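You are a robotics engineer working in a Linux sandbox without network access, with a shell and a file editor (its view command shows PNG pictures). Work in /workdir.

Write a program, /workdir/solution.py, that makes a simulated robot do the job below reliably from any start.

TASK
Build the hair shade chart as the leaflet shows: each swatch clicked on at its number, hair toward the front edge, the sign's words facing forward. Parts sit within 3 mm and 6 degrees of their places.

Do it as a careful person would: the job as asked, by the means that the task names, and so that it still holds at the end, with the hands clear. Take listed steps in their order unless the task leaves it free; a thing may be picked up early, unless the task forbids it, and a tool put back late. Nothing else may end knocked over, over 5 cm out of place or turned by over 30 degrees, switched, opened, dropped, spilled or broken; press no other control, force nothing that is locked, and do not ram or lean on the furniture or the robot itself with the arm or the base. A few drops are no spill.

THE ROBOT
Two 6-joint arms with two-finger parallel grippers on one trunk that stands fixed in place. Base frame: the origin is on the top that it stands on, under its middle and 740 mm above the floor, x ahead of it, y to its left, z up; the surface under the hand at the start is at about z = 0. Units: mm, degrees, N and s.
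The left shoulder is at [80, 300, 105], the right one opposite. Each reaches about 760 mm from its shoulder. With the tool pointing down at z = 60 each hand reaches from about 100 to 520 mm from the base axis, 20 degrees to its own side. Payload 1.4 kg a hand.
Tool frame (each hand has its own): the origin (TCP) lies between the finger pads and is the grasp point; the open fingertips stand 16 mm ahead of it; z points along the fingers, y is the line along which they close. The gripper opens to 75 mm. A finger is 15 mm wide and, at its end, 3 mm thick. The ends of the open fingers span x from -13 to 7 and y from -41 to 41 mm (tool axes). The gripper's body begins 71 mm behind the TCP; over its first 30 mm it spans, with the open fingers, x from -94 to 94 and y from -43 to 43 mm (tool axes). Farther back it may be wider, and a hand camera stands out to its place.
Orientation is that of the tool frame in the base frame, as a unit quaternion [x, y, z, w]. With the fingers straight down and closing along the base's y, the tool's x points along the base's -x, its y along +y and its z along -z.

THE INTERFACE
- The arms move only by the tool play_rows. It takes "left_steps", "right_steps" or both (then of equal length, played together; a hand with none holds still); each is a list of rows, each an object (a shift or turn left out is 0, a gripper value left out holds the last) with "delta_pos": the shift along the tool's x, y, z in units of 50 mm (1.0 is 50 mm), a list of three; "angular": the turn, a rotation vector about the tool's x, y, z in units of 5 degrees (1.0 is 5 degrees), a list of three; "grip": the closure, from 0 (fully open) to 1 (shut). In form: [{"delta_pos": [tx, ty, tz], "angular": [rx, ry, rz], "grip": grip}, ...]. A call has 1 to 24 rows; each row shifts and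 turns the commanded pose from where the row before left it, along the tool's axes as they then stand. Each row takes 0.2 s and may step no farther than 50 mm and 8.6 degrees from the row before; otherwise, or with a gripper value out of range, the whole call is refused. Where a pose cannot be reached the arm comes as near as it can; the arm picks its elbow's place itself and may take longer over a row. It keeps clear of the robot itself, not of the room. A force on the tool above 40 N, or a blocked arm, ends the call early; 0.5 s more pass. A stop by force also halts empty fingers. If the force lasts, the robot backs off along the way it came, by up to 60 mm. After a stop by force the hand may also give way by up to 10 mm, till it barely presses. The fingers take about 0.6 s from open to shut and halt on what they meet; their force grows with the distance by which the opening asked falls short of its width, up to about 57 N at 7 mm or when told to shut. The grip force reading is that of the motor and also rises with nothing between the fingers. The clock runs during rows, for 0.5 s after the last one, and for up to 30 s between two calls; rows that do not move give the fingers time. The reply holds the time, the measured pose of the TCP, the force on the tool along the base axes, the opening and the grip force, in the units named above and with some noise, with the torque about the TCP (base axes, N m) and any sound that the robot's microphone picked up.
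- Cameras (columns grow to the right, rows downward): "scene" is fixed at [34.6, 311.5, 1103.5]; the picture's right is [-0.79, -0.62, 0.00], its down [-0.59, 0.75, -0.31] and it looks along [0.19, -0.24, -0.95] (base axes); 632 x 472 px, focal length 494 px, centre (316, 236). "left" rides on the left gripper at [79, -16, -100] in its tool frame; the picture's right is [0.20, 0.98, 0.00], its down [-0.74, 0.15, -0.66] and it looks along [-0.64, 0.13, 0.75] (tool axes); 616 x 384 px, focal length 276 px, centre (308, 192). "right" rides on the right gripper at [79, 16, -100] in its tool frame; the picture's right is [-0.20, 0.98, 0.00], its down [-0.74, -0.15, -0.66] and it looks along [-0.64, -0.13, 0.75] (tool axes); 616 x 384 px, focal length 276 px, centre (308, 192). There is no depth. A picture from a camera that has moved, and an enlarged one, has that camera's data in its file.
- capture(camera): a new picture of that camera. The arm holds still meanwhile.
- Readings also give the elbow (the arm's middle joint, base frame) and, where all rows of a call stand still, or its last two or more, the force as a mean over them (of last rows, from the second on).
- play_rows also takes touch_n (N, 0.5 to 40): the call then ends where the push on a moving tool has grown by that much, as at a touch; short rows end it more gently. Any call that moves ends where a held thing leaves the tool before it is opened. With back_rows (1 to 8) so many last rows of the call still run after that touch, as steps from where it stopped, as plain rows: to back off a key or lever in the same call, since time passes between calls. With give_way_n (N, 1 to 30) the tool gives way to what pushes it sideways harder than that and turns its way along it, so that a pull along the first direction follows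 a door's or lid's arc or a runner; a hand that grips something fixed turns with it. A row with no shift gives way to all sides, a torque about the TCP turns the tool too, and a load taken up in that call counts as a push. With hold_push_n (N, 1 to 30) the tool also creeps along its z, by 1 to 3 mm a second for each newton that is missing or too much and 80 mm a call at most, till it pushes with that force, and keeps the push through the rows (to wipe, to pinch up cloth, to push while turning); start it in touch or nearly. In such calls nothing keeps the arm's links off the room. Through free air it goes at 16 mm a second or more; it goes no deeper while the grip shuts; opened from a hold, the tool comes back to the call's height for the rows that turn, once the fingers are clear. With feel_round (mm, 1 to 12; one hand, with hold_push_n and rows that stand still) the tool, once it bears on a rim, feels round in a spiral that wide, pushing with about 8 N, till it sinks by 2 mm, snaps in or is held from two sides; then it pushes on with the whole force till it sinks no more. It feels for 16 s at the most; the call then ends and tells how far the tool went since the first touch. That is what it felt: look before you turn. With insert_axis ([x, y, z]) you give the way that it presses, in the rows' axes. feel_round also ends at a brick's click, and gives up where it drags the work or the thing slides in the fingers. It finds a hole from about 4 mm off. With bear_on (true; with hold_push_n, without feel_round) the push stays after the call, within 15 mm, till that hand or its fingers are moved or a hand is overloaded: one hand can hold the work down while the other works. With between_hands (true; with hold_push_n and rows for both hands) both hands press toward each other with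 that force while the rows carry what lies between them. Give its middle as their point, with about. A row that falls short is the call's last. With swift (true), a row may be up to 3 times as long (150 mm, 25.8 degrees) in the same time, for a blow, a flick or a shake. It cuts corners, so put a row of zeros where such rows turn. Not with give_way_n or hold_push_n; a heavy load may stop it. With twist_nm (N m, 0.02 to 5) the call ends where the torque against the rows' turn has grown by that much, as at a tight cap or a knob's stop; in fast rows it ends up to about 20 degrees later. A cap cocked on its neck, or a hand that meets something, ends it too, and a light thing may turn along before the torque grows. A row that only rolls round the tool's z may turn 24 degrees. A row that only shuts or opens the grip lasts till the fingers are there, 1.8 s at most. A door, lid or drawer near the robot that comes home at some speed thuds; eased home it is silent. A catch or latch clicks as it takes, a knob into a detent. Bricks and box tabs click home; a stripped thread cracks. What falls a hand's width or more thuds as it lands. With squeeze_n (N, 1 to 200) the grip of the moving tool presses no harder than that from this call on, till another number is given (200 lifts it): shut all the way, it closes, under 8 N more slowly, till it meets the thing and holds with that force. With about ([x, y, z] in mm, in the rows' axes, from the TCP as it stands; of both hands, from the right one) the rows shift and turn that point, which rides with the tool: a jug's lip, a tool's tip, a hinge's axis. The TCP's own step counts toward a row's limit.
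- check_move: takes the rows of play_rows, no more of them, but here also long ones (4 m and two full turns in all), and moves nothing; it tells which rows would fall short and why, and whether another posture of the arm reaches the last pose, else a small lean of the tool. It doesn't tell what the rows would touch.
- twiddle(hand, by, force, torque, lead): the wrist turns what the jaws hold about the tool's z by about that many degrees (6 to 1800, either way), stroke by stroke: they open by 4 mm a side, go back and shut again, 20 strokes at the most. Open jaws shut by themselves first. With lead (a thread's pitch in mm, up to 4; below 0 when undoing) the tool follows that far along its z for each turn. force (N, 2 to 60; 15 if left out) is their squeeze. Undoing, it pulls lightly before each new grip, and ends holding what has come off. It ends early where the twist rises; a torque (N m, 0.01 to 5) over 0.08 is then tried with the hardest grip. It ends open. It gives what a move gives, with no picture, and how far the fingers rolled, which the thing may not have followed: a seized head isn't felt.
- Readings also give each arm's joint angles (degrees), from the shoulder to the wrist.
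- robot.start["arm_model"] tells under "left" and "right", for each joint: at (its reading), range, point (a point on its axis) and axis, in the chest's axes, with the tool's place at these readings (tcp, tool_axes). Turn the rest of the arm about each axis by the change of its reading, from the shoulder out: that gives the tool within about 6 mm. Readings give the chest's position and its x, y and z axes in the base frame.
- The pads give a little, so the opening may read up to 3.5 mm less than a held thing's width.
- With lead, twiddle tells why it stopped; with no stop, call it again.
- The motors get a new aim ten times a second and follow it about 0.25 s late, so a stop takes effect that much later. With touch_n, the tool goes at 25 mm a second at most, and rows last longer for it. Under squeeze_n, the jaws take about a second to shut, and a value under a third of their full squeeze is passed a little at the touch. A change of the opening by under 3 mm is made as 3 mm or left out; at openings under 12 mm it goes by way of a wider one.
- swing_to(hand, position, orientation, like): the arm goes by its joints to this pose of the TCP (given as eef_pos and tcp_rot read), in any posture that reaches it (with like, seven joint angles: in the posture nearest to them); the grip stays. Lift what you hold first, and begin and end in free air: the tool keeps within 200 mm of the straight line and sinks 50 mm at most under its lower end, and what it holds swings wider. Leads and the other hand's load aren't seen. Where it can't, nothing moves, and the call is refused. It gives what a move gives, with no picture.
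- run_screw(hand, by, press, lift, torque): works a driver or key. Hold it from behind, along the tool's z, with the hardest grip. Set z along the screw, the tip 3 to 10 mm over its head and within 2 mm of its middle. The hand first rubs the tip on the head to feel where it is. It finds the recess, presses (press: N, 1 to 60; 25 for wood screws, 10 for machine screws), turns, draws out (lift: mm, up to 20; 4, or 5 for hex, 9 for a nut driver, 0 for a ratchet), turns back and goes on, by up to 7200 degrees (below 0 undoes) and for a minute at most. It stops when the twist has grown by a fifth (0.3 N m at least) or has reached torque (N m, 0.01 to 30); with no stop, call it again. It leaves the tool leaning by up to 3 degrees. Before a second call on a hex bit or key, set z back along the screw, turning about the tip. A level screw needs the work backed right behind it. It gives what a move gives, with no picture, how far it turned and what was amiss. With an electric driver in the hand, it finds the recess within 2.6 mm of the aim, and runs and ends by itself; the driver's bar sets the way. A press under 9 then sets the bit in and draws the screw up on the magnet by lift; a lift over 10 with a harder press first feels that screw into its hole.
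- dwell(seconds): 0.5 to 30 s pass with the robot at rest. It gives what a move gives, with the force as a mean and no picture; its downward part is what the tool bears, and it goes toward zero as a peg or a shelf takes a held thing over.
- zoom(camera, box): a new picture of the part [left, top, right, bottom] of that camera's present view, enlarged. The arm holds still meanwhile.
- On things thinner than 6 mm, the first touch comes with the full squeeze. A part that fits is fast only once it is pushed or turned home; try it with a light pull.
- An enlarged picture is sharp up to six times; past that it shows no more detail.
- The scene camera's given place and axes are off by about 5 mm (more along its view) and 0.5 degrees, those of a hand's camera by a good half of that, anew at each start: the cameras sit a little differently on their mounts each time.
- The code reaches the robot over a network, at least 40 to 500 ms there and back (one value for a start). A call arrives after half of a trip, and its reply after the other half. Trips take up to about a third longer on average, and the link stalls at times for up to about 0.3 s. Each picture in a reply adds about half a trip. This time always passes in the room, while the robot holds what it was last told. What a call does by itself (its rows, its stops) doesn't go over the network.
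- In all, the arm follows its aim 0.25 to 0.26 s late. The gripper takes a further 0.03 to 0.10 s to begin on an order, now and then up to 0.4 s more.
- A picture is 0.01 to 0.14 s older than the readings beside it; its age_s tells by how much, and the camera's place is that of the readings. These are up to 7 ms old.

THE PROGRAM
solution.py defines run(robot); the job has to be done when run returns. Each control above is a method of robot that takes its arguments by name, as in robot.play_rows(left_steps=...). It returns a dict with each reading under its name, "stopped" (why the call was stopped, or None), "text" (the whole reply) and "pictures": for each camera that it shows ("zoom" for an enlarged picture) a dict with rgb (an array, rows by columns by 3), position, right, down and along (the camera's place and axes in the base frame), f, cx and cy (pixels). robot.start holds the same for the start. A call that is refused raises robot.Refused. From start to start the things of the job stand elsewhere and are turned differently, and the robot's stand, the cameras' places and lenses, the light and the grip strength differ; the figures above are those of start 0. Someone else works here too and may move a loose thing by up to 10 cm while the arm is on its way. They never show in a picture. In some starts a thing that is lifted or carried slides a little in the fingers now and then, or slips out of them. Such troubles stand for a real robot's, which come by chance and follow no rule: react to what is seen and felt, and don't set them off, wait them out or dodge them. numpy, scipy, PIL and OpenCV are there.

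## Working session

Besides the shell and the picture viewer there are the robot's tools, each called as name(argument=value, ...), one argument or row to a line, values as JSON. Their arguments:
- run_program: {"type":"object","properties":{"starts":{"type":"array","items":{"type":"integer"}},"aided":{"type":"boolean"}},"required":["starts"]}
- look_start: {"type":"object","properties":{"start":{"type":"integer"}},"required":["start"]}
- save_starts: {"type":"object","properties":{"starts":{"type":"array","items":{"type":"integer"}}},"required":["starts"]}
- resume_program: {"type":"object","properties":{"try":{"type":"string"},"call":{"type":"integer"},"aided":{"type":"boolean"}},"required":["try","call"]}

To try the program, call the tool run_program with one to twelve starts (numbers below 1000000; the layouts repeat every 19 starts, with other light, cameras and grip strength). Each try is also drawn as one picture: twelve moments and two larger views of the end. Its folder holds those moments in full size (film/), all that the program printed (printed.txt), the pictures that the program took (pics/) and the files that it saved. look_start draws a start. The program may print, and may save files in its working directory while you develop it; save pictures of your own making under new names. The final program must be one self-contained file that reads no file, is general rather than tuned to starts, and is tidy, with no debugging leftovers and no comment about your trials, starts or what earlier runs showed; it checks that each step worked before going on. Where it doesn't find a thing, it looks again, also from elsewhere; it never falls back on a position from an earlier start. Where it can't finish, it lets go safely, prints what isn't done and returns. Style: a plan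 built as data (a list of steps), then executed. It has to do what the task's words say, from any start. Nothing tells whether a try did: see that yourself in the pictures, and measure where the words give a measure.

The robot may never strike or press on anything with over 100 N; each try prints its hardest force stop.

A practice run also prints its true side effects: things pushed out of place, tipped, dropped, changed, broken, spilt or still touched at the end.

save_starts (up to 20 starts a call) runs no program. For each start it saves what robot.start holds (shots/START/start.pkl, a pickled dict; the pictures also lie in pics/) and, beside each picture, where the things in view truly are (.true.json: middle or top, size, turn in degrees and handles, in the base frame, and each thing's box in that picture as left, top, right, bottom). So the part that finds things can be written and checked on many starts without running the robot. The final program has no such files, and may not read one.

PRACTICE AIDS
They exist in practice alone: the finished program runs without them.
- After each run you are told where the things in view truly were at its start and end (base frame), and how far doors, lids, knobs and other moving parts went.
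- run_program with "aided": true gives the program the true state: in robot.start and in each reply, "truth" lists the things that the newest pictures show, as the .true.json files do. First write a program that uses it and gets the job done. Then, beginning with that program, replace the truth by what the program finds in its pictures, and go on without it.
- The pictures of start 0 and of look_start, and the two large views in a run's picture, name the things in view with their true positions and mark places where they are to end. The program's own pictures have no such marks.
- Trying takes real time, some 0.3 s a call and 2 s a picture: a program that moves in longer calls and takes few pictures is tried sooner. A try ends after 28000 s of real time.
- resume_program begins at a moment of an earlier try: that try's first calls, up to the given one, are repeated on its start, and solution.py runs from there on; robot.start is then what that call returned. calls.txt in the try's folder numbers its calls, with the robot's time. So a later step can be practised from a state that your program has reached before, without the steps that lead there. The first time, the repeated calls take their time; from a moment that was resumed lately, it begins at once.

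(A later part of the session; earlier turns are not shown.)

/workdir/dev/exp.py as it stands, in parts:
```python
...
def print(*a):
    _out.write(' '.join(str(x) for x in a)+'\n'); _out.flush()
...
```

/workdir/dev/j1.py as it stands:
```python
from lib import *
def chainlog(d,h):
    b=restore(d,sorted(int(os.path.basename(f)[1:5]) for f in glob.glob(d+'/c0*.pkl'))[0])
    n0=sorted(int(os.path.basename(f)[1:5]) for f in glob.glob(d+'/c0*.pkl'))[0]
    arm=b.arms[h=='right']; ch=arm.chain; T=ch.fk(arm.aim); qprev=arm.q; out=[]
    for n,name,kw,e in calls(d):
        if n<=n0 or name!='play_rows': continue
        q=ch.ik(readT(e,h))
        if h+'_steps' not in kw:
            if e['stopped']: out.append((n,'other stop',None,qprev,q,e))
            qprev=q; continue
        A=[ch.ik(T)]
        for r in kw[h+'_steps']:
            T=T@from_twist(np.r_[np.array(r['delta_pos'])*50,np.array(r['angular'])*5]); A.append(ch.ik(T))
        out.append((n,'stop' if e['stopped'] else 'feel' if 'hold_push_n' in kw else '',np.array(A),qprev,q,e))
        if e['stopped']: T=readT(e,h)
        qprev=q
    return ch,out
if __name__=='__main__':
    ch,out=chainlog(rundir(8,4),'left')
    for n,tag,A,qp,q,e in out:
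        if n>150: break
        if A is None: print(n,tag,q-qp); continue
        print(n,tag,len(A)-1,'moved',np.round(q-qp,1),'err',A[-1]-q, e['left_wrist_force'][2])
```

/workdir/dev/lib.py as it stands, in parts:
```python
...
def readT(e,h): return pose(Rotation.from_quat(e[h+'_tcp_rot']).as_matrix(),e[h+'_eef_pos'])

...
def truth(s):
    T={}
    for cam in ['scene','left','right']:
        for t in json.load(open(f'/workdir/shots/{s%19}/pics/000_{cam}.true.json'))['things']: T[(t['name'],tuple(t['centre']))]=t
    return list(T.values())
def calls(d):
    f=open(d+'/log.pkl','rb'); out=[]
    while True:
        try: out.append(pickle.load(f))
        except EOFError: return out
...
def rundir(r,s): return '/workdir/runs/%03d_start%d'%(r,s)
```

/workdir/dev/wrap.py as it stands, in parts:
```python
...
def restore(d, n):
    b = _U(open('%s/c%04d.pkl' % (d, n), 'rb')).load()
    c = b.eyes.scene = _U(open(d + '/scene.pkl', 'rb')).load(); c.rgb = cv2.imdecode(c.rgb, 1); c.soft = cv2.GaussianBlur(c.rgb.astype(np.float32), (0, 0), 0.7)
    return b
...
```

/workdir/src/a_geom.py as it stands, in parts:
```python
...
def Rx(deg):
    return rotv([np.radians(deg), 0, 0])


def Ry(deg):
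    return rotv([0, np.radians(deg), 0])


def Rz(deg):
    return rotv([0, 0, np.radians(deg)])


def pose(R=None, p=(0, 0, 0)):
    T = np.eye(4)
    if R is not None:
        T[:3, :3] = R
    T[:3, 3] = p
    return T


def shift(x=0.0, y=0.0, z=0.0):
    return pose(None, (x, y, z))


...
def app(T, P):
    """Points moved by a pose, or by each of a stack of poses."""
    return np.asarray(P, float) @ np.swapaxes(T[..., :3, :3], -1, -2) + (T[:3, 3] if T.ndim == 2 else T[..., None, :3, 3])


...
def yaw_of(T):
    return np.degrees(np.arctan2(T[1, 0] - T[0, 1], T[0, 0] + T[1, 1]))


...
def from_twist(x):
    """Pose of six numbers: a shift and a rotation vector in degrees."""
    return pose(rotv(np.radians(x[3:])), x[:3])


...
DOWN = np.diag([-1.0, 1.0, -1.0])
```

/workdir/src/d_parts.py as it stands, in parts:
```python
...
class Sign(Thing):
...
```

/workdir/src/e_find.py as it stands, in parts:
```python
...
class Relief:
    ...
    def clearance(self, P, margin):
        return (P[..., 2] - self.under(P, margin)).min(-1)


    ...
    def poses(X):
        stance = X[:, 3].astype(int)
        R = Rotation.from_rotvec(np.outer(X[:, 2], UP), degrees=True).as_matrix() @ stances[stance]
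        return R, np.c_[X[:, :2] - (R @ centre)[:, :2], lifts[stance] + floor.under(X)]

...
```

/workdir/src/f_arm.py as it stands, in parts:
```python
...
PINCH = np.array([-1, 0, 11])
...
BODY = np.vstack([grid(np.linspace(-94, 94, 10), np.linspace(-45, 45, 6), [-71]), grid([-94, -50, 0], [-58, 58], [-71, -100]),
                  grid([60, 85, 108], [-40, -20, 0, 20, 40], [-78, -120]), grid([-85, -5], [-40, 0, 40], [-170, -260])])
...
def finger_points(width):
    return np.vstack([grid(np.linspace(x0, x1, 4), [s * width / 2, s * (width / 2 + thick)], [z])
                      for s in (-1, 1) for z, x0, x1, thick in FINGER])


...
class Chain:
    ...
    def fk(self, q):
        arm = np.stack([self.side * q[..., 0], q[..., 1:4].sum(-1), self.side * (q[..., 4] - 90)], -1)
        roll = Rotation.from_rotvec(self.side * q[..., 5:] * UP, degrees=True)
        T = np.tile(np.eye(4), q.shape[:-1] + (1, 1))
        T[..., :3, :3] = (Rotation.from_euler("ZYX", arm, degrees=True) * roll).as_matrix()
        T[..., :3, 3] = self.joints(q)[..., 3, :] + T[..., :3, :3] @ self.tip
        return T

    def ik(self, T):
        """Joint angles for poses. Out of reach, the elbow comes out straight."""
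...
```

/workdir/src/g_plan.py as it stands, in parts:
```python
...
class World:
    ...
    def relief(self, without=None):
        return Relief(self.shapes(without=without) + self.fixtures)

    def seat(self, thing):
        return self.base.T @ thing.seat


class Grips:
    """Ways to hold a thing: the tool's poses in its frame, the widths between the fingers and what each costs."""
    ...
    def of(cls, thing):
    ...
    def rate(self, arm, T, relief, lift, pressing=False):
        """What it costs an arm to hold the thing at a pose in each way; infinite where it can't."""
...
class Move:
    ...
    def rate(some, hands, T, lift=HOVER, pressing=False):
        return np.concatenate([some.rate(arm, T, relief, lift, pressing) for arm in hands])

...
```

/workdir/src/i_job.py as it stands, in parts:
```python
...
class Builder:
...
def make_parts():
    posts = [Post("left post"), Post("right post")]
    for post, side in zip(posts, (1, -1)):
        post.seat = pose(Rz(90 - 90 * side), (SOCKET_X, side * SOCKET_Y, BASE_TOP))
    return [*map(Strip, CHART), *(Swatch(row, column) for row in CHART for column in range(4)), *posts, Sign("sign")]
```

```bash
cd /workdir; grep -v "  look" runs/009_start3/out.txt | cut -c1-200
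```

```text
121 0 right hand would fall short: row 2 (row 2: joint 4 at its end (1 is at the shoulder); short by 1379.0 mm and 0.0 degrees; no clear posture reaches the last pose from here)
123 278 swing [-0.11 -0.31 0.1 -0.2 -0.22 0.04] t: 277.7
left_eef_pos: [331.1, -78.3, 48.4]
left_tcp_rot: [0.012, 0.997, -0.011, : 0.0
right_joint angles: [-34.9, 0.4, 0.0, 94.8, 65.2, 90.2, 0.0]
right_elbow: [77.9, -313.0, 369.1]
chest position: [0.2, -0.0, 105.0]
chest axes: [[1.0, 0.0, 0.0], [0.0, 1.0, 0.0], [0.0, 0.0, 1.0]]
124 280 shaken [-0.06 -0.07 0.17 -0.1 0.07 0.26]
125 284 far [-0.02 0.35 -0.26 0.14 0.14 0.38]
126 286 far shaken [-0.06 -0.06 0.32 -0.38 -0.08 -0.13]
128 290   in hand swatch 1.0 [ 0.4 0. 0.12 -0.06 -0.94 0.06] [0.15 0.75 0.09]
128 290 miss [-0.66 0.31 22.42 0.18 -0.73 -0.57]
129 293    settle [-0.86 0.05 -0.55 -0.12 0.15 0.26] [-0.01 -0.31 0.61 -0.47 -0.08 0.24] [ 0.01 0.41 -0.87 0.42 -0.06 -0.07]
130 296    settle [-0.49 0.18 -0.01 0.09 -0.09 -0.1 ] [ 0.08 0.03 -0.02 0.11 0.06 -0.01] [ 0.01 0.19 -0.44 0.09 -0.12 0.1 ]
131 298    settle [ 0.15 0.37 -0.5 -0.02 0.02 0.02] [ 0.03 0.06 0.02 -0.11 -0.01 0.06] [ 0.06 0.21 -0.45 0.17 -0.07 0.09]
132 298 TRY 0 1.3 [ 0.25 2.91 10.77 -0. 0.09 0.16]
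133 300   down [ 0.12 2.47 6.04 -0. -0.06 0.16] [0. 0.7 2.7]
135 304    settle [-0.01 -0.11 -0.6 0.1 -0.03 0.17] [ 0. 0.08 0.02 -0.04 0.09 0.18] [ 0.09 0.25 -0.44 0.09 -0.08 0.13]
136 307    settle [ 0.49 -0.1 1.96 -0.02 0.18 -0.05] [-0.01 -0.21 -0.18 0.2 0.04 -0.06] [ 0.09 0.31 -0.42 0.07 -0.02 0.25]
137 309    settle [ 0.16 0.27 0.15 0.09 0.2 -0.05] [ 0.1 -0.11 0.1 -0.15 0.16 0.04] [ 0.08 0.16 -0.55 0.21 0.01 0.21]
138 309 TRY 0 -1.3 [-0.61 -1.93 10.63 -0.12 0.2 -0.07]
139 312   down [ 0.6 -1.67 4.81 -0.24 -0.18 -0.07] [-0.6 1.4 1. ]
141 316    settle [-0.37 -0.21 0.07 -0.08 -0.26 0.18] [-0.1 0.11 -0.14 0.26 -0.16 0.09] [ 0.15 0.09 -0.48 0.1 0.12 0.24]
142 316 TRY 0 2.2 [ 0.62 2. 10.89 0.1 -0.17 -0.06]
143 318   down [ 1.54 1.09 4.47 0.1 -0.44 -0.06] [ 0.7 -1. 4.9]
145 322    settle [-0.88 0.37 0.58 -0. -0.18 -0.28] [ 0.09 -0.01 -0.08 0.27 -0.05 -0.18] [ 0.08 0.16 -0.58 0.28 0. 0.3 ]
146 324    settle [-0.91 -0.43 0.31 0.01 -0.18 0.07] [-0.04 -0.07 0.08 0.17 -0.05 0.03] [ 0.15 0.15 -0.64 0.47 -0.03 0.18]
147 327    settle [ 0.5 0.72 0.57 -0. 0.28 -0.28] [ 0.14 -0.12 0.01 -0.15 0.1 -0.14] [ 0.12 0.1 -0.58 0.59 -0.07 0.2 ]
148 327 TRY 0 -2.2 [-0.74 -0.93 10.84 -0.01 0.28 0.25]
149 329   down [ 0.34 -2.47 5.11 -0.11 -0.21 0.13] [1.1 0. 0.8]
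151 334    settle [ 0.71 -0.04 -0.11 -0.21 0.17 0.22] [-0.12 -0.08 0.11 -0.27 -0.16 0.09] [ 0.22 0.02 -0.58 0.48 0. 0.1 ]
152 336    settle [ 0.19 -0.03 0.37 0.01 0.06 0.1 ] [-0.01 -0.04 -0.03 0.02 0.03 0.09] [ 0.14 -0.04 -0.5 0.29 -0.11 0.16]
153 336 TRY 0 3.2 [ 0.2 3.06 10.28 -0.03 0.01 0.02]
154 338   down [-0.05 3.03 5.93 -0.04 -0.14 0.13] [0.2 1.1 3.3]
156 342    settle [ 0.05 0.27 -0.68 -0.12 -0. -0.25] [ 0.01 0.06 0.07 -0.16 -0.11 -0.24] [ 0.13 -0.07 -0.52 0.31 -0.09 0.22]
157 345    settle [-0.74 -0.12 -1.12 0.25 -0.22 0.07] [0.08 0.18 0.03 0.09 0.18 0.16] [ 0.14 -0.03 -0.47 0.19 -0.17 0.05]
158 348    settle [-0.28 -0.25 -0.03 0.01 0.11 -0.14] [ 0.01 -0.16 0.25 -0.19 0.04 -0.13] [ 0.19 0.1 -0.45 0.26 -0.05 0.16]
159 348 TRY -1.3 0 [-1.47 -0.36 10.98 -0.11 0.16 -0.04]
160 350   down [-0.32 -0.28 3.7 -0.23 -0.22 -0.05] [ 1.5 -0.3 2.1]
162 354    settle [ 0.81 1.01 1.49 -0.23 0.24 0.05] [ 0.04 -0.16 -0.16 -0. -0.14 0.08] [ 0.2 -0.01 -0.28 0.12 -0.02 0.07]
163 356    settle [ 0.21 -0.28 0.23 0. 0.02 0.15] [-0.06 -0.02 -0.03 0.02 0. 0.09] [ 0.23 -0.12 -0.39 0.12 -0.11 0.13]
164 356 TRY -2.2 0 [-2.03 -0.3 10.75 0.07 0.04 0. ]
165 359   down [-0.32 -0.8 3.96 -0.05 -0.56 0. ] [ 0.2 0.2 -0.2]
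167 363    settle [-0.36 0.2 1.05 0.16 -0.08 -0.01] [ 0.1 -0.01 -0.22 0.36 0.14 0.09] [ 0.19 -0.14 -0.41 0.14 -0.11 0.19]
168 365    settle [-0.31 -0.61 -1.22 -0.08 -0.08 -0.11] [-0.11 0.03 0.26 -0.24 -0.11 -0.21] [ 0.26 -0.15 -0.56 0.39 -0.01 0.26]
169 368    settle [-0.15 -0.21 -1.13 0.27 -0.18 -0.02] [ 0.06 0.27 -0.12 0.12 0.21 0.05] [ 0.19 -0.12 -0.38 0.22 -0.09 0.11]
170 368 TRY -3.2 0 [-3.31 -0.02 12.19 -0.23 -0.15 -0.07]
171 370   down [-2.73 -0.24 5.77 -0.23 -0.3 -0.07] [ 0.7 -0.9 3.2]
173 374    settle [-0.94 -0.38 -0.34 0.14 -0.01 0.18] [ 0.03 -0.15 0.34 -0.12 0.13 0.21] [ 0.23 0.07 -0.46 0.31 0.05 0.14]
174 376    settle [-0.22 -0.33 0.62 -0.22 -0.15 -0.15] [-0.13 -0.03 -0.08 0.17 -0.27 -0.27] [ 0.25 -0.04 -0.23 0.22 0.14 0.29]
175 379    settle [ 0.07 -0.2 0.09 0.02 0.21 0.07] [ 0. -0.19 0.25 -0.25 0.08 0.07] [ 0.16 -0.07 -0.28 0.34 -0.05 0.1 ]
176 379 TRY 0 0 [-0.05 -0.39 11.04 -0.07 0.12 -0.09]
177 381   down [ 0.28 -0.17 2.74 -0.18 -0.38 -0.09] [0. 0. 0.1]
178 381   seen [-0.03 -0.42 2.53 -0.18 -0.23 -0.09]
181 385   lying swatch 1.0 [-1.54 -0.02 -0.09 0.3 -1.11 0.58] [0.14 0.81 0.3 ]
181 385 RESULT [-0.03 -0.42 2.53 -0.18 -0.23 -0.09]
183 390    settle [ 0.98 0.29 -0.9 0. 0.02 -0.06] [ 0. 0.26 -0.21 -0.07 0.01 -0.06] [ 0.16 -0.2 -0.11 0.17 0.01 0.14]
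184 393    settle [-1.03 -0.59 -1.28 0.02 -0.3 0.28] [-0.1 0.09 0.22 -0. -0.08 0.2 ] [ 0.16 -0.02 -0.25 0.12 0.02 0.1 ]
185 394 touch [-0.95 -0.21 -1.99 0. -0.55 -0.06] [ 2.7 -0.7 3. ] 0.0
186 396 press 10 [-0.04 -0.32 -0.26 -0.23 -0.23 -0.16] [-2.5 0.9 9.5] [-0.02 0.02 -0.01]
187 397 press 14 [-0.35 0.08 0.47 -0.12 -0.23 -0.17] [-0.9 -0.3 12.7] [0. 0.06 0. ]
188 398    !! {'heard': 'snap'}
188 398 press 18 [ 0.05 -0.91 1.61 -0.11 -0.24 0.06] [-1. 1.1 16.6] [-0.03 0.03 -0.02]
189 400 press 22 [-0.17 0.12 2.21 -0.11 -0.35 -0.06] [ 0. 0. 21.6] [0.02 0.09 0. ]
190 401 press 28 [ 1.07 1.27 4.07 -0.23 0.21 -0.16] [-1. -0.8 25.9] [-0.01 0.09 0. ]
194 405   lying swatch 1.0 [-1.6 -0.15 -0.78 0.06 0.01 0.39] [0.14 0.72 0.26]
194 405 RESULT [-0.03 -0.42 2.53 -0.18 -0.23 -0.09]
```

```bash
cd /workdir/dev; cat > j2.py <<'E'
from j1 import *
def chain9():
    b=restore(rundir(8,3),120); arm=b.arms[0]; ch=arm.chain; T=ch.fk(arm.aim); qprev=arm.q; out=[]; h='left'
    for n,name,kw,e in calls(rundir(9,3)):
        if name!='play_rows' or 'left_steps' not in kw: continue
        q=ch.ik(readT(e,h)); A=[ch.ik(T)]
        for r in kw[h+'_steps']:
            T=T@from_twist(np.r_[np.array(r['delta_pos'])*50,np.array(r['angular'])*5]); A.append(ch.ik(T))
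        out.append((n,'',np.array(A),qprev,q,e)); qprev=q
    return out
out=chain9(); E=np.array([A[-1]-q for n,_,A,qp,q,e in out if len(A)>=10 and 129<n<177]); d=E.mean(0); print(d,E.std(0))
for n,_,A,qp,q,e in out:
    if len(A)<10 and n<186: print(n,len(A)-1,'cmd',np.round(A[-1]-A[0],1),'moved',np.round(q-qp,1),'lag',A[-1]-q-d)
for r,s,h in ((8,3,'right'),(8,4,'right')):
    print(r,s,h)
    for n,tag,A,qp,q,e in chainlog(rundir(r,s),h)[1][:16]:
        if A is not None: print(n,len(A)-1,'cmd',np.round(A[-1]-A[0],1),'err',A[-1]-q)
E
python j2.py; cat p1.py
```

```text
[ 0.16  0.02 -0.44  0.25 -0.03  0.17] [0.07 0.15 0.16 0.17 0.1  0.1 ]
133 5 cmd [ 0.3  0.6  2.  -2.5  0.   0.1] moved [ 0.1  0.1  1.  -1.2  0.   0.1] lag [ 0.1   0.72  0.97 -1.51 -0.08 -0.02]
134 4 cmd [-0.  -0.6 -2.2  2.7  0.  -0. ] moved [-0.  -0.  -1.4  1.4 -0.  -0. ] lag [ 0.08  0.12  0.2  -0.22 -0.06 -0.05]
139 5 cmd [-0.   0.5  2.  -2.6  0.1  0. ] moved [-0.1  0.1  1.2 -1.7 -0.  -0.1] lag [ 0.06  0.46  0.77 -1.07  0.33  0.19]
140 4 cmd [-0.  -0.6 -2.2  2.7  0.  -0. ] moved [-0.  -0.  -0.9  1.3  0.4  0.1] lag [ 0.05 -0.13 -0.51  0.36 -0.02  0.07]
143 5 cmd [-0.   0.6  2.  -2.4 -0.1  0. ] moved [ 0.1  0.3  1.1 -1.6  0.1  0.1] lag [-0.27  0.42  0.78 -0.76 -0.21  0.03]
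144 4 cmd [-0.  -0.6 -2.2  2.7  0.  -0. ] moved [-0.1 -0.1 -1.2  1.7 -0.  -0.1] lag [-0.22 -0.12 -0.17  0.31 -0.19  0.07]
149 5 cmd [ 0.2  0.6  2.  -2.7  0.   0. ] moved [ 0.2  0.1  1.2 -1.8  0.1  0.1] lag [ 0.07  0.46  0.64 -0.75  0.05 -0.19]
150 4 cmd [-0.  -0.6 -2.2  2.7  0.  -0. ] moved [-0.  -0.  -0.8  1.3  0.1 -0.1] lag [ 0.09 -0.16 -0.71  0.64  0.01 -0.07]
154 5 cmd [ 0.   0.5  1.9 -2.4  0.  -0. ] moved [ 0.   0.   1.  -1.1  0.   0.1] lag [-0.05  0.42  0.84 -1.2  -0.09 -0.09]
155 4 cmd [-0.  -0.6 -2.2  2.7  0.  -0. ] moved [-0.1 -0.1 -1.   1.4 -0.1 -0.1] lag [ 0.01 -0.09 -0.33  0.18  0.   -0.05]
160 5 cmd [ 0.   0.5  2.1 -2.6  0.1  0.1] moved [-0.   0.2  1.5 -2.  -0.  -0. ] lag [ 0.12  0.28  0.84 -0.8   0.16  0.02]
161 4 cmd [-0.  -0.6 -2.2  2.7  0.  -0. ] moved [-0.   0.  -1.4  1.9 -0.   0. ] lag [ 0.11 -0.38  0.07  0.08  0.21 -0.01]
165 5 cmd [-0.   0.5  2.1 -2.6 -0.1 -0.1] moved [ 0.   0.1  1.4 -2.1  0.1  0. ] lag [-0.06  0.21  0.7  -0.57 -0.23 -0.04]
166 4 cmd [-0.  -0.7 -2.2  2.7  0.  -0. ] moved [-0.  -0.2 -1.2  1.8 -0.  -0. ] lag [-0.05 -0.26 -0.28  0.34 -0.18 -0.04]
171 5 cmd [ 0.1  0.8  1.9 -2.5  0.1  0.1] moved [ 0.   0.3  1.1 -1.5  0.   0. ] lag [ 0.12  0.64  0.73 -0.9   0.22  0.09]
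172 4 cmd [-0.  -0.7 -2.2  2.7  0.  -0. ] moved [-0.  -0.1 -1.4  1.7  0.  -0. ] lag [ 0.11  0.05 -0.04  0.14  0.19  0.08]
177 5 cmd [ 0.   0.5  2.1 -2.6  0.1  0.1] moved [-0.  -0.1  2.1 -2.5  0.  -0. ] lag [ 0.01  0.32  0.43 -0.28  0.11  0.08]
179 2 cmd [0. 0. 0. 0. 0. 0.] moved [-0.   0.   0.6 -0.4 -0.1 -0. ] lag [ 0.03  0.3  -0.16  0.11  0.18  0.09]
180 5 cmd [-0.1 -1.8 -4.8  6.2 -0.1 -0.2] moved [-0.1 -1.  -5.   6.3  0.  -0.1] lag [ 0.01 -0.44  0.1  -0.04  0.05 -0.02]
182 2 cmd [-0. -0.  0.  0.  0. -0.] moved [-0.1 -0.2 -0.1 -0.1 -0.   0.1] lag [ 0.07 -0.25  0.16  0.08  0.05 -0.08]
185 4 cmd [-0.1  0.3  1.2 -1.3 -0.1  0.1] moved [-0.  -0.2  1.  -1.1  0.1  0.3] lag [-0.13  0.53  0.59 -0.34 -0.18 -0.03]
8 3 right
99 8 cmd [ 37.4   0.9  24.  -13.3  -0.4  -2.7] err [ 0.22  0.29  0.12 -0.37  0.09 -0.22]
101 3 cmd [-0.1 -0.5  2.2 -2.6  0.2  0.9] err [ 0.   -0.23  0.63 -0.65  0.16  0.08]
102 13 cmd [-0.   1.8  3.5 -5.3 -0.   0. ] err [-0.05  0.06 -0.05 -0.06  0.    0.06]
104 2 cmd [0. 0. 0. 0. 0. 0.] err [-0.05  0.06 -0.05 -0.06  0.    0.06]
105 5 cmd [ 0.1 -2.3 -4.9  7.2  0.  -0. ] err [-0.01 -0.25 -0.33  0.23  0.03 -0.01]
106 11 cmd [ 34.6  23.1 -24.7   3.5   3.4  33.7] err [ 0.06  0.38 -0.35  0.12  0.24  0.11]
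108 5 cmd [-0.5  2.2  2.2 -3.4 -0.9 -0.4] err [-0.14  0.6  -0.03 -0.17 -0.31 -0.17]
109 2 cmd [ 0.  0. -0.  0.  0.  0.] err [-0.17  0.59  0.   -0.12 -0.21 -0.09]
110 5 cmd [ 0.1 -2.2 -4.7  6.4  0.2  0.1] err [-0.03 -0.33 -0.25  0.26 -0.09 -0.1 ]
112 13 cmd [-71.6 -23.    2.3   7.4  -2.5 -31.5] err [-0.47 -0.29  0.37  0.06 -0.56 -0.4 ]
149 9 cmd [ 16.2  13.9   1.4 -16.7 -10.4 -29.6] err [ 0.07  0.17 -0.1  -0.01 -0.45 -0.22]
151 3 cmd [ 0.4  0.4  1.3 -1.9  1.3  2.2] err [ 0.18  0.01  0.41 -0.34  0.25  0.43]
152 13 cmd [-0.   0.9  4.  -4.8 -0.   0. ] err [ 0.07 -0.09  0.1  -0.31 -0.08 -0.04]
154 2 cmd [-0.  0.  0.  0.  0. -0.] err [-0.02  0.01 -0.04  0.   -0.1  -0.02]
155 5 cmd [ 0.1 -1.2 -5.4  6.4  0.1  0. ] err [ 0.13 -0.64 -0.25  0.01  0.08 -0.04]
156 20 cmd [ 56.2  30.7 -49.4  20.7  21.6  58.9] err [-0.06 -0.18  0.06 -0.09 -0.09  0.04]
8 4 right
106 10 cmd [ 45.8  15.1  -0.8 -14.9  -2.   -3.2] err [ 0.24  0.22 -1.04  0.14 -0.03  0.19]
108 3 cmd [ 0.2  0.4  1.3 -1.6  0.7  1.9] err [ 0.08  0.35 -0.84  0.24  0.45  0.36]
109 13 cmd [ 0.   0.8  4.1 -4.8 -0.   0. ] err [-0.37  0.05 -0.75  0.19 -0.06 -0.12]
110 11 cmd [-0.3  0.  -0.5  0.1 -0.  -0.1] err [-0.36 -0.08 -0.58 -0.21  0.08 -0.09]
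112 2 cmd [-0. -0.  0. -0. -0. -0.] err [-0.41 -0.08 -0.51 -0.28  0.07 -0.13]
113 5 cmd [ 0.1 -0.9 -5.7  6.8 -0.   0.1] err [-0.31 -0.48 -1.06  0.25 -0.01 -0.08]
114 13 cmd [ 24.2  30.5 -48.4  22.3  13.7  38. ] err [-0.51  1.04  0.07 -0.57  0.1  -0.22]
116 24 cmd [  0.6   7.8 -12.4  14.6   1.9  38.3] err [ 0.18  3.53 -2.17  0.28 -1.94  0.9 ]
117 24 cmd [  0.6   8.2 -13.1   0.    2.   40.3] err [  0.11   6.9  -12.42   1.19   1.36  29.42]
118 2 cmd [0. 0. 0. 0. 0. 0.] err [-0.03 -0.42  1.24 -0.66 -0.05 -0.01]
119 5 cmd [  0.    4.9 -11.5   0.8   0.1  -0. ] err [-0.04  0.58 -0.73  0.62  0.04 -0.1 ]
120 16 cmd [ -4.4 -21.3  36.6 -29.1 -26.2 -90.6] err [-0.39  0.78 -0.35  0.17 -0.32 -0.25]
122 2 cmd [ 0.  0. -0.  0.  0.  0.] err [-0.33  0.31 -0.13  0.09 -0.12 -0.24]
123 5 cmd [  0.3   2.4 -11.5   8.8   0.2   0.2] err [ 0.1   0.71 -0.71  0.55  0.11 -0.05]
124 14 cmd [-46.4 -35.9  58.7  -0.6  14.9  37.3] err [-0.04  0.23 -0.58  0.44  0.53  0.37]
from lib import *
for s in [int(a) for a in sys.argv[1:]]:
    class R: start=pickle.load(open(f'../shots/{s}/start.pkl','rb'))
    b=Builder(R,make_parts()); b.eyes.scene_view=lambda a: View(mosaic(s)).around(grid(*TABLE.T,[0,80]))
    note=lambda *a:0
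    b.eyes.survey(); print('START',s,b.world.base.T[:3,3])
    for t in b.world.parts:
        t0=time.time(); o=t.name
        while t.T is not None:
            m=next_move(b.world,b.arms,t)
            if m is None: o+=' NO MOVE'; break
            o+=' | %s %.2f t%.0f>%.0f %s'%(m.arm.hand[0],m.cost,180-tilt_of(t.T@m.grip),180-tilt_of(m.target@m.grip),app(m.grip,PINCH).round() if m.final else (*m.target[:2,3].round().tolist(),round(yaw_of(m.target)),round(tilt_of(m.target))))
            t.T=m.target
            if m.final: break
        t.T=b.world.seat(t); t.seated=True; print(o,'%.1fs'%(time.time()-t0))
```

```bash
cd /workdir/dev; cat > p2.py <<'E'
from lib import *
Sign.pinches=[((0, y, z), 0, 4) for z in (52,) for y in (0,-25,25,-45,45,-60,60,-74,74)]
for s in range(19):
    class R: start=pickle.load(open(f'../shots/{s}/start.pkl','rb'))
    b=Builder(R,make_parts()); w=b.world; tr={t['name']:t for t in truth(s)}
    if s==0: print(tr['chart base'], list(tr))
    P=lambda t,z: pose(Rz(t['yaw']+90),(*t['centre'][:2],z))
    w.base.T=P(tr['chart base'],0); sg=w.parts[-1]
    if 'chart sign' not in tr: print(s,'no sign'); continue
    sg.T=P(tr['chart sign'],6); w.leaflet.T=w.base.T@pose(Ry(-60),(205,0,0))
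    for p in w.parts[:-1]: p.T=w.seat(p); p.seated=True
    g=Grips.of(sg); rel=w.relief(sg); o='%d %s %.0f sign %s %.0f'%(s,w.base.T[:2,3],yaw_of(w.base.T),sg.T[:2,3],yaw_of(sg.T))
    for a in b.arms:
        t=g.rate(a,sg.T,rel,30); p=g.rate(a,w.seat(sg),rel,68); c=t+p; k=c.argmin()
        o+=' | %s take %.2f put %.2f both %.2f'%(a.hand,t.min(),p.min(),c[k])+(' %s %s %s n=%d'%(app(g.poses[k],PINCH),g.poses[k][:3,2],g.poses[k][:3,0],np.isfinite(c).sum()) if np.isfinite(c[k]) else '')
    print(o)
print(b.arms[1].chain.limits.T, b.arms[1].chain.__dict__)
E
python p2.py; grep -h "find leaflet\|find base" ../runs/008*/out.txt
```

```text
{'name': 'chart base', 'centre': [346.0, 61.0, 15.0], 'size': [260.0, 296.0, 29.0], 'yaw': -88.0, 'tilt': 0, 'foot_top_z': [0.0, 29.0], 'box': [595, 105, 616, 154]} ['chart base', 'sign post', 'chart sign', 'fashion shade strip', 'natural shade strip', 'warm shade strip', 'hair swatch']
0 [346.  61.] 2 sign [ 470. -240.] 0 | left take inf put 0.15 both inf | right take 0.00 put 0.44 both 1.39 [  0. -25.  52.] [ 0.    0.71 -0.71] [ 0.   -0.71 -0.71] n=6
1 [339. 110.] 3 sign [ 466. -200.] -3 | left take 0.93 put 0.14 both inf | right take 0.00 put 0.66 both 1.05 [  0. -25.  52.] [ 0.    0.79 -0.61] [ 0.   -0.61 -0.79] n=8
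2 [330.  70.] 0 sign [ 470. -240.] 0 | left take inf put 0.14 both inf | right take 0.00 put 0.38 both 0.99 [  0. -25.  52.] [ 0.    0.71 -0.71] [ 0.   -0.71 -0.71] n=2
3 [341.  93.] -1 sign [ 470. -240.] 0 | left take 1.26 put 0.14 both 1.87 [ 0. 25. 52.] [ 0.   -0.87 -0.5 ] [ 0.    0.5  -0.87] n=1 | right take 0.00 put 0.47 both 1.33 [  0. -25.  52.] [ 0.    0.71 -0.71] [ 0.   -0.71 -0.71] n=1
4 [345.  85.] -4 sign [ 470. -240.] 0 | left take inf put 0.25 both inf | right take 0.00 put 0.47 both 1.08 [  0. -25.  52.] [ 0.    0.71 -0.71] [ 0.   -0.71 -0.71] n=1
5 [341.  60.] -1 sign [ 470. -240.] 0 | left take inf put 0.15 both inf | right take 0.00 put 0.41 both 1.02 [  0. -25.  52.] [ 0.    0.71 -0.71] [ 0.   -0.71 -0.71] n=3
6 [343.  55.] 2 sign [ 475. -243.] 1 | left take inf put 0.15 both inf | right take 0.00 put 0.43 both 1.77 [  0. -45.  52.] [ 0.    0.5  -0.87] [-0.    0.87  0.5 ] n=4
7 [348.  92.] -1 sign [ 470. -240.] 0 | left take 1.27 put 0.24 both 1.88 [ 0. 25. 52.] [ 0.   -0.87 -0.5 ] [ 0.    0.5  -0.87] n=1 | right take 0.00 put 0.46 both inf
8 [347.  56.] -3 sign [ 470. -240.] 0 | left take inf put 0.24 both inf | right take 0.00 put 0.37 both 0.97 [  0. -25.  52.] [ 0.    0.71 -0.71] [ 0.   -0.71 -0.71] n=2
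9 [295. 102.] -1 sign [ 420. -190.] 0 | left take 0.45 put 0.05 both inf | right take 0.00 put 0.39 both 0.69 [  0. -25.  52.] [ 0.    0.71 -0.71] [ 0.   -0.71 -0.71] n=17
10 [355.  52.] 0 sign [ 470. -240.] 0 | left take inf put 0.25 both inf | right take 0.00 put 0.44 both 1.31 [  0. -25.  52.] [ 0.    0.71 -0.71] [ 0.   -0.71 -0.71] n=5
11 [337.  48.] 2 sign [ 470. -240.] 0 | left take inf put 0.15 both inf | right take 0.00 put 0.43 both 1.06 [  0. -25.  52.] [ 0.    0.71 -0.71] [ 0.   -0.71 -0.71] n=10
12 [336.  15.] 0 sign [ 470. -290.] 0 | left take inf put 0.28 both inf | right take 0.00 put 0.35 both 1.01 [ 0.  0. 52.] [ 0.    0.61 -0.79] [ 0.   -0.79 -0.61] n=4
13 [332.  13.] 0 sign [ 470. -290.] 0 | left take inf put 0.22 both inf | right take 0.00 put 0.35 both 0.89 [ 0.  0. 52.] [ 0.    0.61 -0.79] [ 0.   -0.79 -0.61] n=4
14 [350.  13.] -2 sign [ 470. -290.] 0 | left take inf put 0.33 both inf | right take 0.00 put 0.35 both 1.70 [  0. -45.  52.] [ 0.    0.38 -0.92] [-0.    0.92  0.38] n=1
15 [338.  38.] 2 sign [ 470. -290.] 0 | left take inf put 0.15 both inf | right take 0.00 put 0.41 both 1.70 [  0. -45.  52.] [ 0.    0.38 -0.92] [-0.    0.92  0.38] n=1
16 [345.  15.] -3 sign [ 470. -290.] 0 | left take inf put 0.33 both inf | right take 0.00 put 0.36 both 1.00 [ 0.  0. 52.] [ 0.    0.61 -0.79] [ 0.   -0.79 -0.61] n=2
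17 [339.  67.] -4 sign [ 470. -240.] 0 | left take inf put 0.24 both inf | right take 0.00 put 0.38 both 0.98 [  0. -25.  52.] [ 0.    0.71 -0.71] [ 0.   -0.71 -0.71] n=5
18 [346.  69.] 1 sign [ 470. -240.] 0 | left take inf put 0.14 both inf | right take 0.00 put 0.44 both 1.37 [  0. -25.  52.] [ 0.    0.71 -0.71] [ 0.   -0.71 -0.71] n=4
[[-148.  -88.    2.  -88.    2. -118.]
 [ 173.  118.  175.   88.  178.  118.]] {'limits': array([[-148.,  173.],
       [ -88.,  118.],
       [   2.,  175.],
       [ -88.,   88.],
       [   2.,  178.],
       [-118.,  118.]]), 'side': np.float64(1.0), 'foot': array([  60.1, -300.1,    0. ]), 'shoulder': np.complex128(104.9+20.0002377062602j), 'upper': np.float64(263.991389686644), 'fore': np.float64(252.29876831941695), 'kink': np.float64(-13.763708127835116), 'wrist': np.float64(73.99483158848551), 'tip': array([ 44.06,  -0.06, 166.25])}
11 11   find base [335.85 92.64 0. ] -1 0 [0.88 0.49 0. ]
11 11   find leaflet [513.86 49.95 4.5 ] 1 60 [0.29 0.7 0. ]
11 11   find base [352.95 76.27 0. ] -4 0 [0.91 0.61 0. ]
11 11   find leaflet [547.28 41.57 4.5 ] 0 60 [0.3 0.69 0. ]
```

```bash
cd /workdir/dev; cat > p3.py <<'E'
from lib import *
for s in range(19):
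    class R: start=pickle.load(open(f'../shots/{s}/start.pkl','rb'))
    b=Builder(R,make_parts()); w=b.world; tr={t['name']:t for t in truth(s)}
    P=lambda t,z: pose(Rz(t['yaw']+90),(*t['centre'][:2],z))
    w.base.T=P(tr['chart base'],0); sg=w.parts[-1]
    sg.T=P(tr['chart sign'],6); w.leaflet.T=w.base.T@pose(Ry(-60),(178,0,4))
    for p in w.parts[:-1]: p.T=w.seat(p); p.seated=True
    rel=w.relief(sg); a=b.arms[1]; seat=w.seat(sg); o=str(s)
    roll=lambda h,d: seat@shift(0,-96,h)@pose(Rx(d))@shift(0,96,0)
    for flip in (90,-90):
        best=[]
        for y in range(-80,41,10):
            for t in np.arange(15,70,2.5):
                Rr=Rx(t)@Rz(flip)@DOWN; g=pose(Rr,np.array([0,y,52])-Rr@PINCH)
                Ts=np.array([sg.T,shift(z=25)@sg.T,seat,roll(65,5),roll(42,0)])@g
                room=a.chain.room(a.chain.ik(Ts))
                cl=rel.clearance(app(Ts[[0,2]],BODY),8); cf=rel.clearance(app(Ts[[0,2]],finger_points(17)),3)
                if cl.min()>7 and cf.min()>2: best.append((round(room.min(),1),y,t,room.round(1),cl.round(),cf.round()))
        o+=' | '+' '.join(map(str,max(best,key=lambda r:r[0])))
    print(o)
E
python p3.py
```

```text
0 | 7.1 -10 47.5 [12.4  7.1 11.9  7.9  7.8] [38. 13.] [50. 60.] | 5.0 -70 27.5 [11.2  5.9  5.   6.1  5. ] [88. 66.] [53.  3.]
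1 | 12.1 -30 57.5 [18.  12.8 15.1 12.9 12.1] [14. 15.] [50. 24.] | -0.4 -70 27.5 [19.4 14.3 -0.4  0.4 -0.4] [88. 66.] [53.  3.]
2 | 8.0 -10 42.5 [14.2  8.8 12.2  8.3  8. ] [50. 22.] [50. 60.] | 1.0 -70 27.5 [11.1  5.9  1.   2.   1. ] [88. 66.] [53.  3.]
3 | 7.1 -10 47.5 [12.4  7.1 12.1  8.8  8.1] [38. 13.] [50. 60.] | -2.3 -70 27.5 [11.2  6.  -2.3 -1.5 -2.3] [88. 66.] [53.  3.]
4 | 8.0 -10 45.0 [13.4  8.  12.5  9.3  8.6] [44. 18.] [50. 60.] | -4.0 -70 27.5 [11.2  5.9 -4.  -3.3 -4. ] [88. 66.] [53.  3.]
5 | 8.0 -10 45.0 [13.4  8.  13.2  9.6  9.4] [44. 18.] [50. 60.] | 1.9 -70 27.5 [11.2  5.9  1.9  3.   1.9] [88. 66.] [53.  3.]
6 | 5.4 -10 45.0 [10.9  5.4 11.5  7.1  7.1] [44. 18.] [50. 60.] | 4.8 -70 22.5 [10.6  5.2  4.8  6.2  4.8] [98. 70.] [53.  5.]
7 | 6.8 -10 47.5 [12.4  7.  11.1  7.6  6.8] [38. 13.] [50. 60.] | -1.7 -70 27.5 [11.2  5.9 -1.7 -0.9 -1.7] [88. 66.] [53.  3.]
8 | 8.3 -10 42.5 [14.3  8.9 12.4  8.6  8.3] [50. 22.] [50. 60.] | 0.8 -70 27.5 [11.2  5.9  0.8  1.8  0.8] [88. 66.] [53.  3.]
9 | 17.6 -20 52.5 [21.6 18.2 20.2 18.1 17.6] [26. 22.] [50. 31.] | -6.4 -70 27.5 [22.2 17.  -6.4 -5.7 -6.4] [88. 66.] [53.  3.]
10 | 7.1 -10 47.5 [12.4  7.1 12.3  8.5  8.4] [38. 13.] [50. 60.] | 4.7 -70 27.5 [11.2  5.9  4.7  5.8  4.7] [88. 66.] [53.  3.]
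11 | 8.1 -10 45.0 [13.4  8.1 12.9  8.9  9. ] [44. 18.] [50. 60.] | 6.0 -70 27.5 [11.2  6.   6.2  7.4  6.2] [88. 66.] [53.  3.]
12 | 5.1 0 35.0 [11.1  5.5 10.9  5.1  5.8] [68. 23.] [50. 60.] | 4.8 -60 15.0 [10.9  5.3  4.8  5.4  4.8] [113.  69.] [53. 19.]
13 | 5.5 0 35.0 [11.1  5.5 11.7  6.3  7. ] [68. 23.] [50. 60.] | 4.8 -60 15.0 [10.9  5.3  4.8  6.2  4.8] [113.  69.] [53. 19.]
14 | 4.6 0 37.5 [10.1  4.6 11.1  5.8  6.2] [62. 18.] [50. 60.] | 4.5 -60 17.5 [10.   4.5  4.5  6.1  4.5] [108.  67.] [53. 17.]
15 | 3.6 0 40.0 [ 9.1  3.6 10.2  4.7  5.1] [56. 13.] [50. 60.] | 4.4 -60 17.5 [10.   4.5  4.4  4.6  4.4] [108.  67.] [53. 17.]
16 | 5.5 0 35.0 [11.   5.5 10.9  5.5  5.9] [68. 23.] [50. 60.] | 3.8 -70 15.0 [9.9 4.2 3.8 5.6 3.8] [113.  75.] [53.  8.]
17 | 8.9 -10 42.5 [14.3  8.9 13.4  9.9  9.5] [50. 22.] [50. 60.] | -2.1 -70 27.5 [11.3  6.  -2.1 -1.2 -2.1] [88. 66.] [53.  3.]
18 | 7.1 -10 47.5 [12.4  7.1 11.9  8.2  7.8] [38. 13.] [50. 60.] | 3.0 -70 27.5 [11.2  5.9  3.   4.   3. ] [88. 66.] [53.  3.]
```

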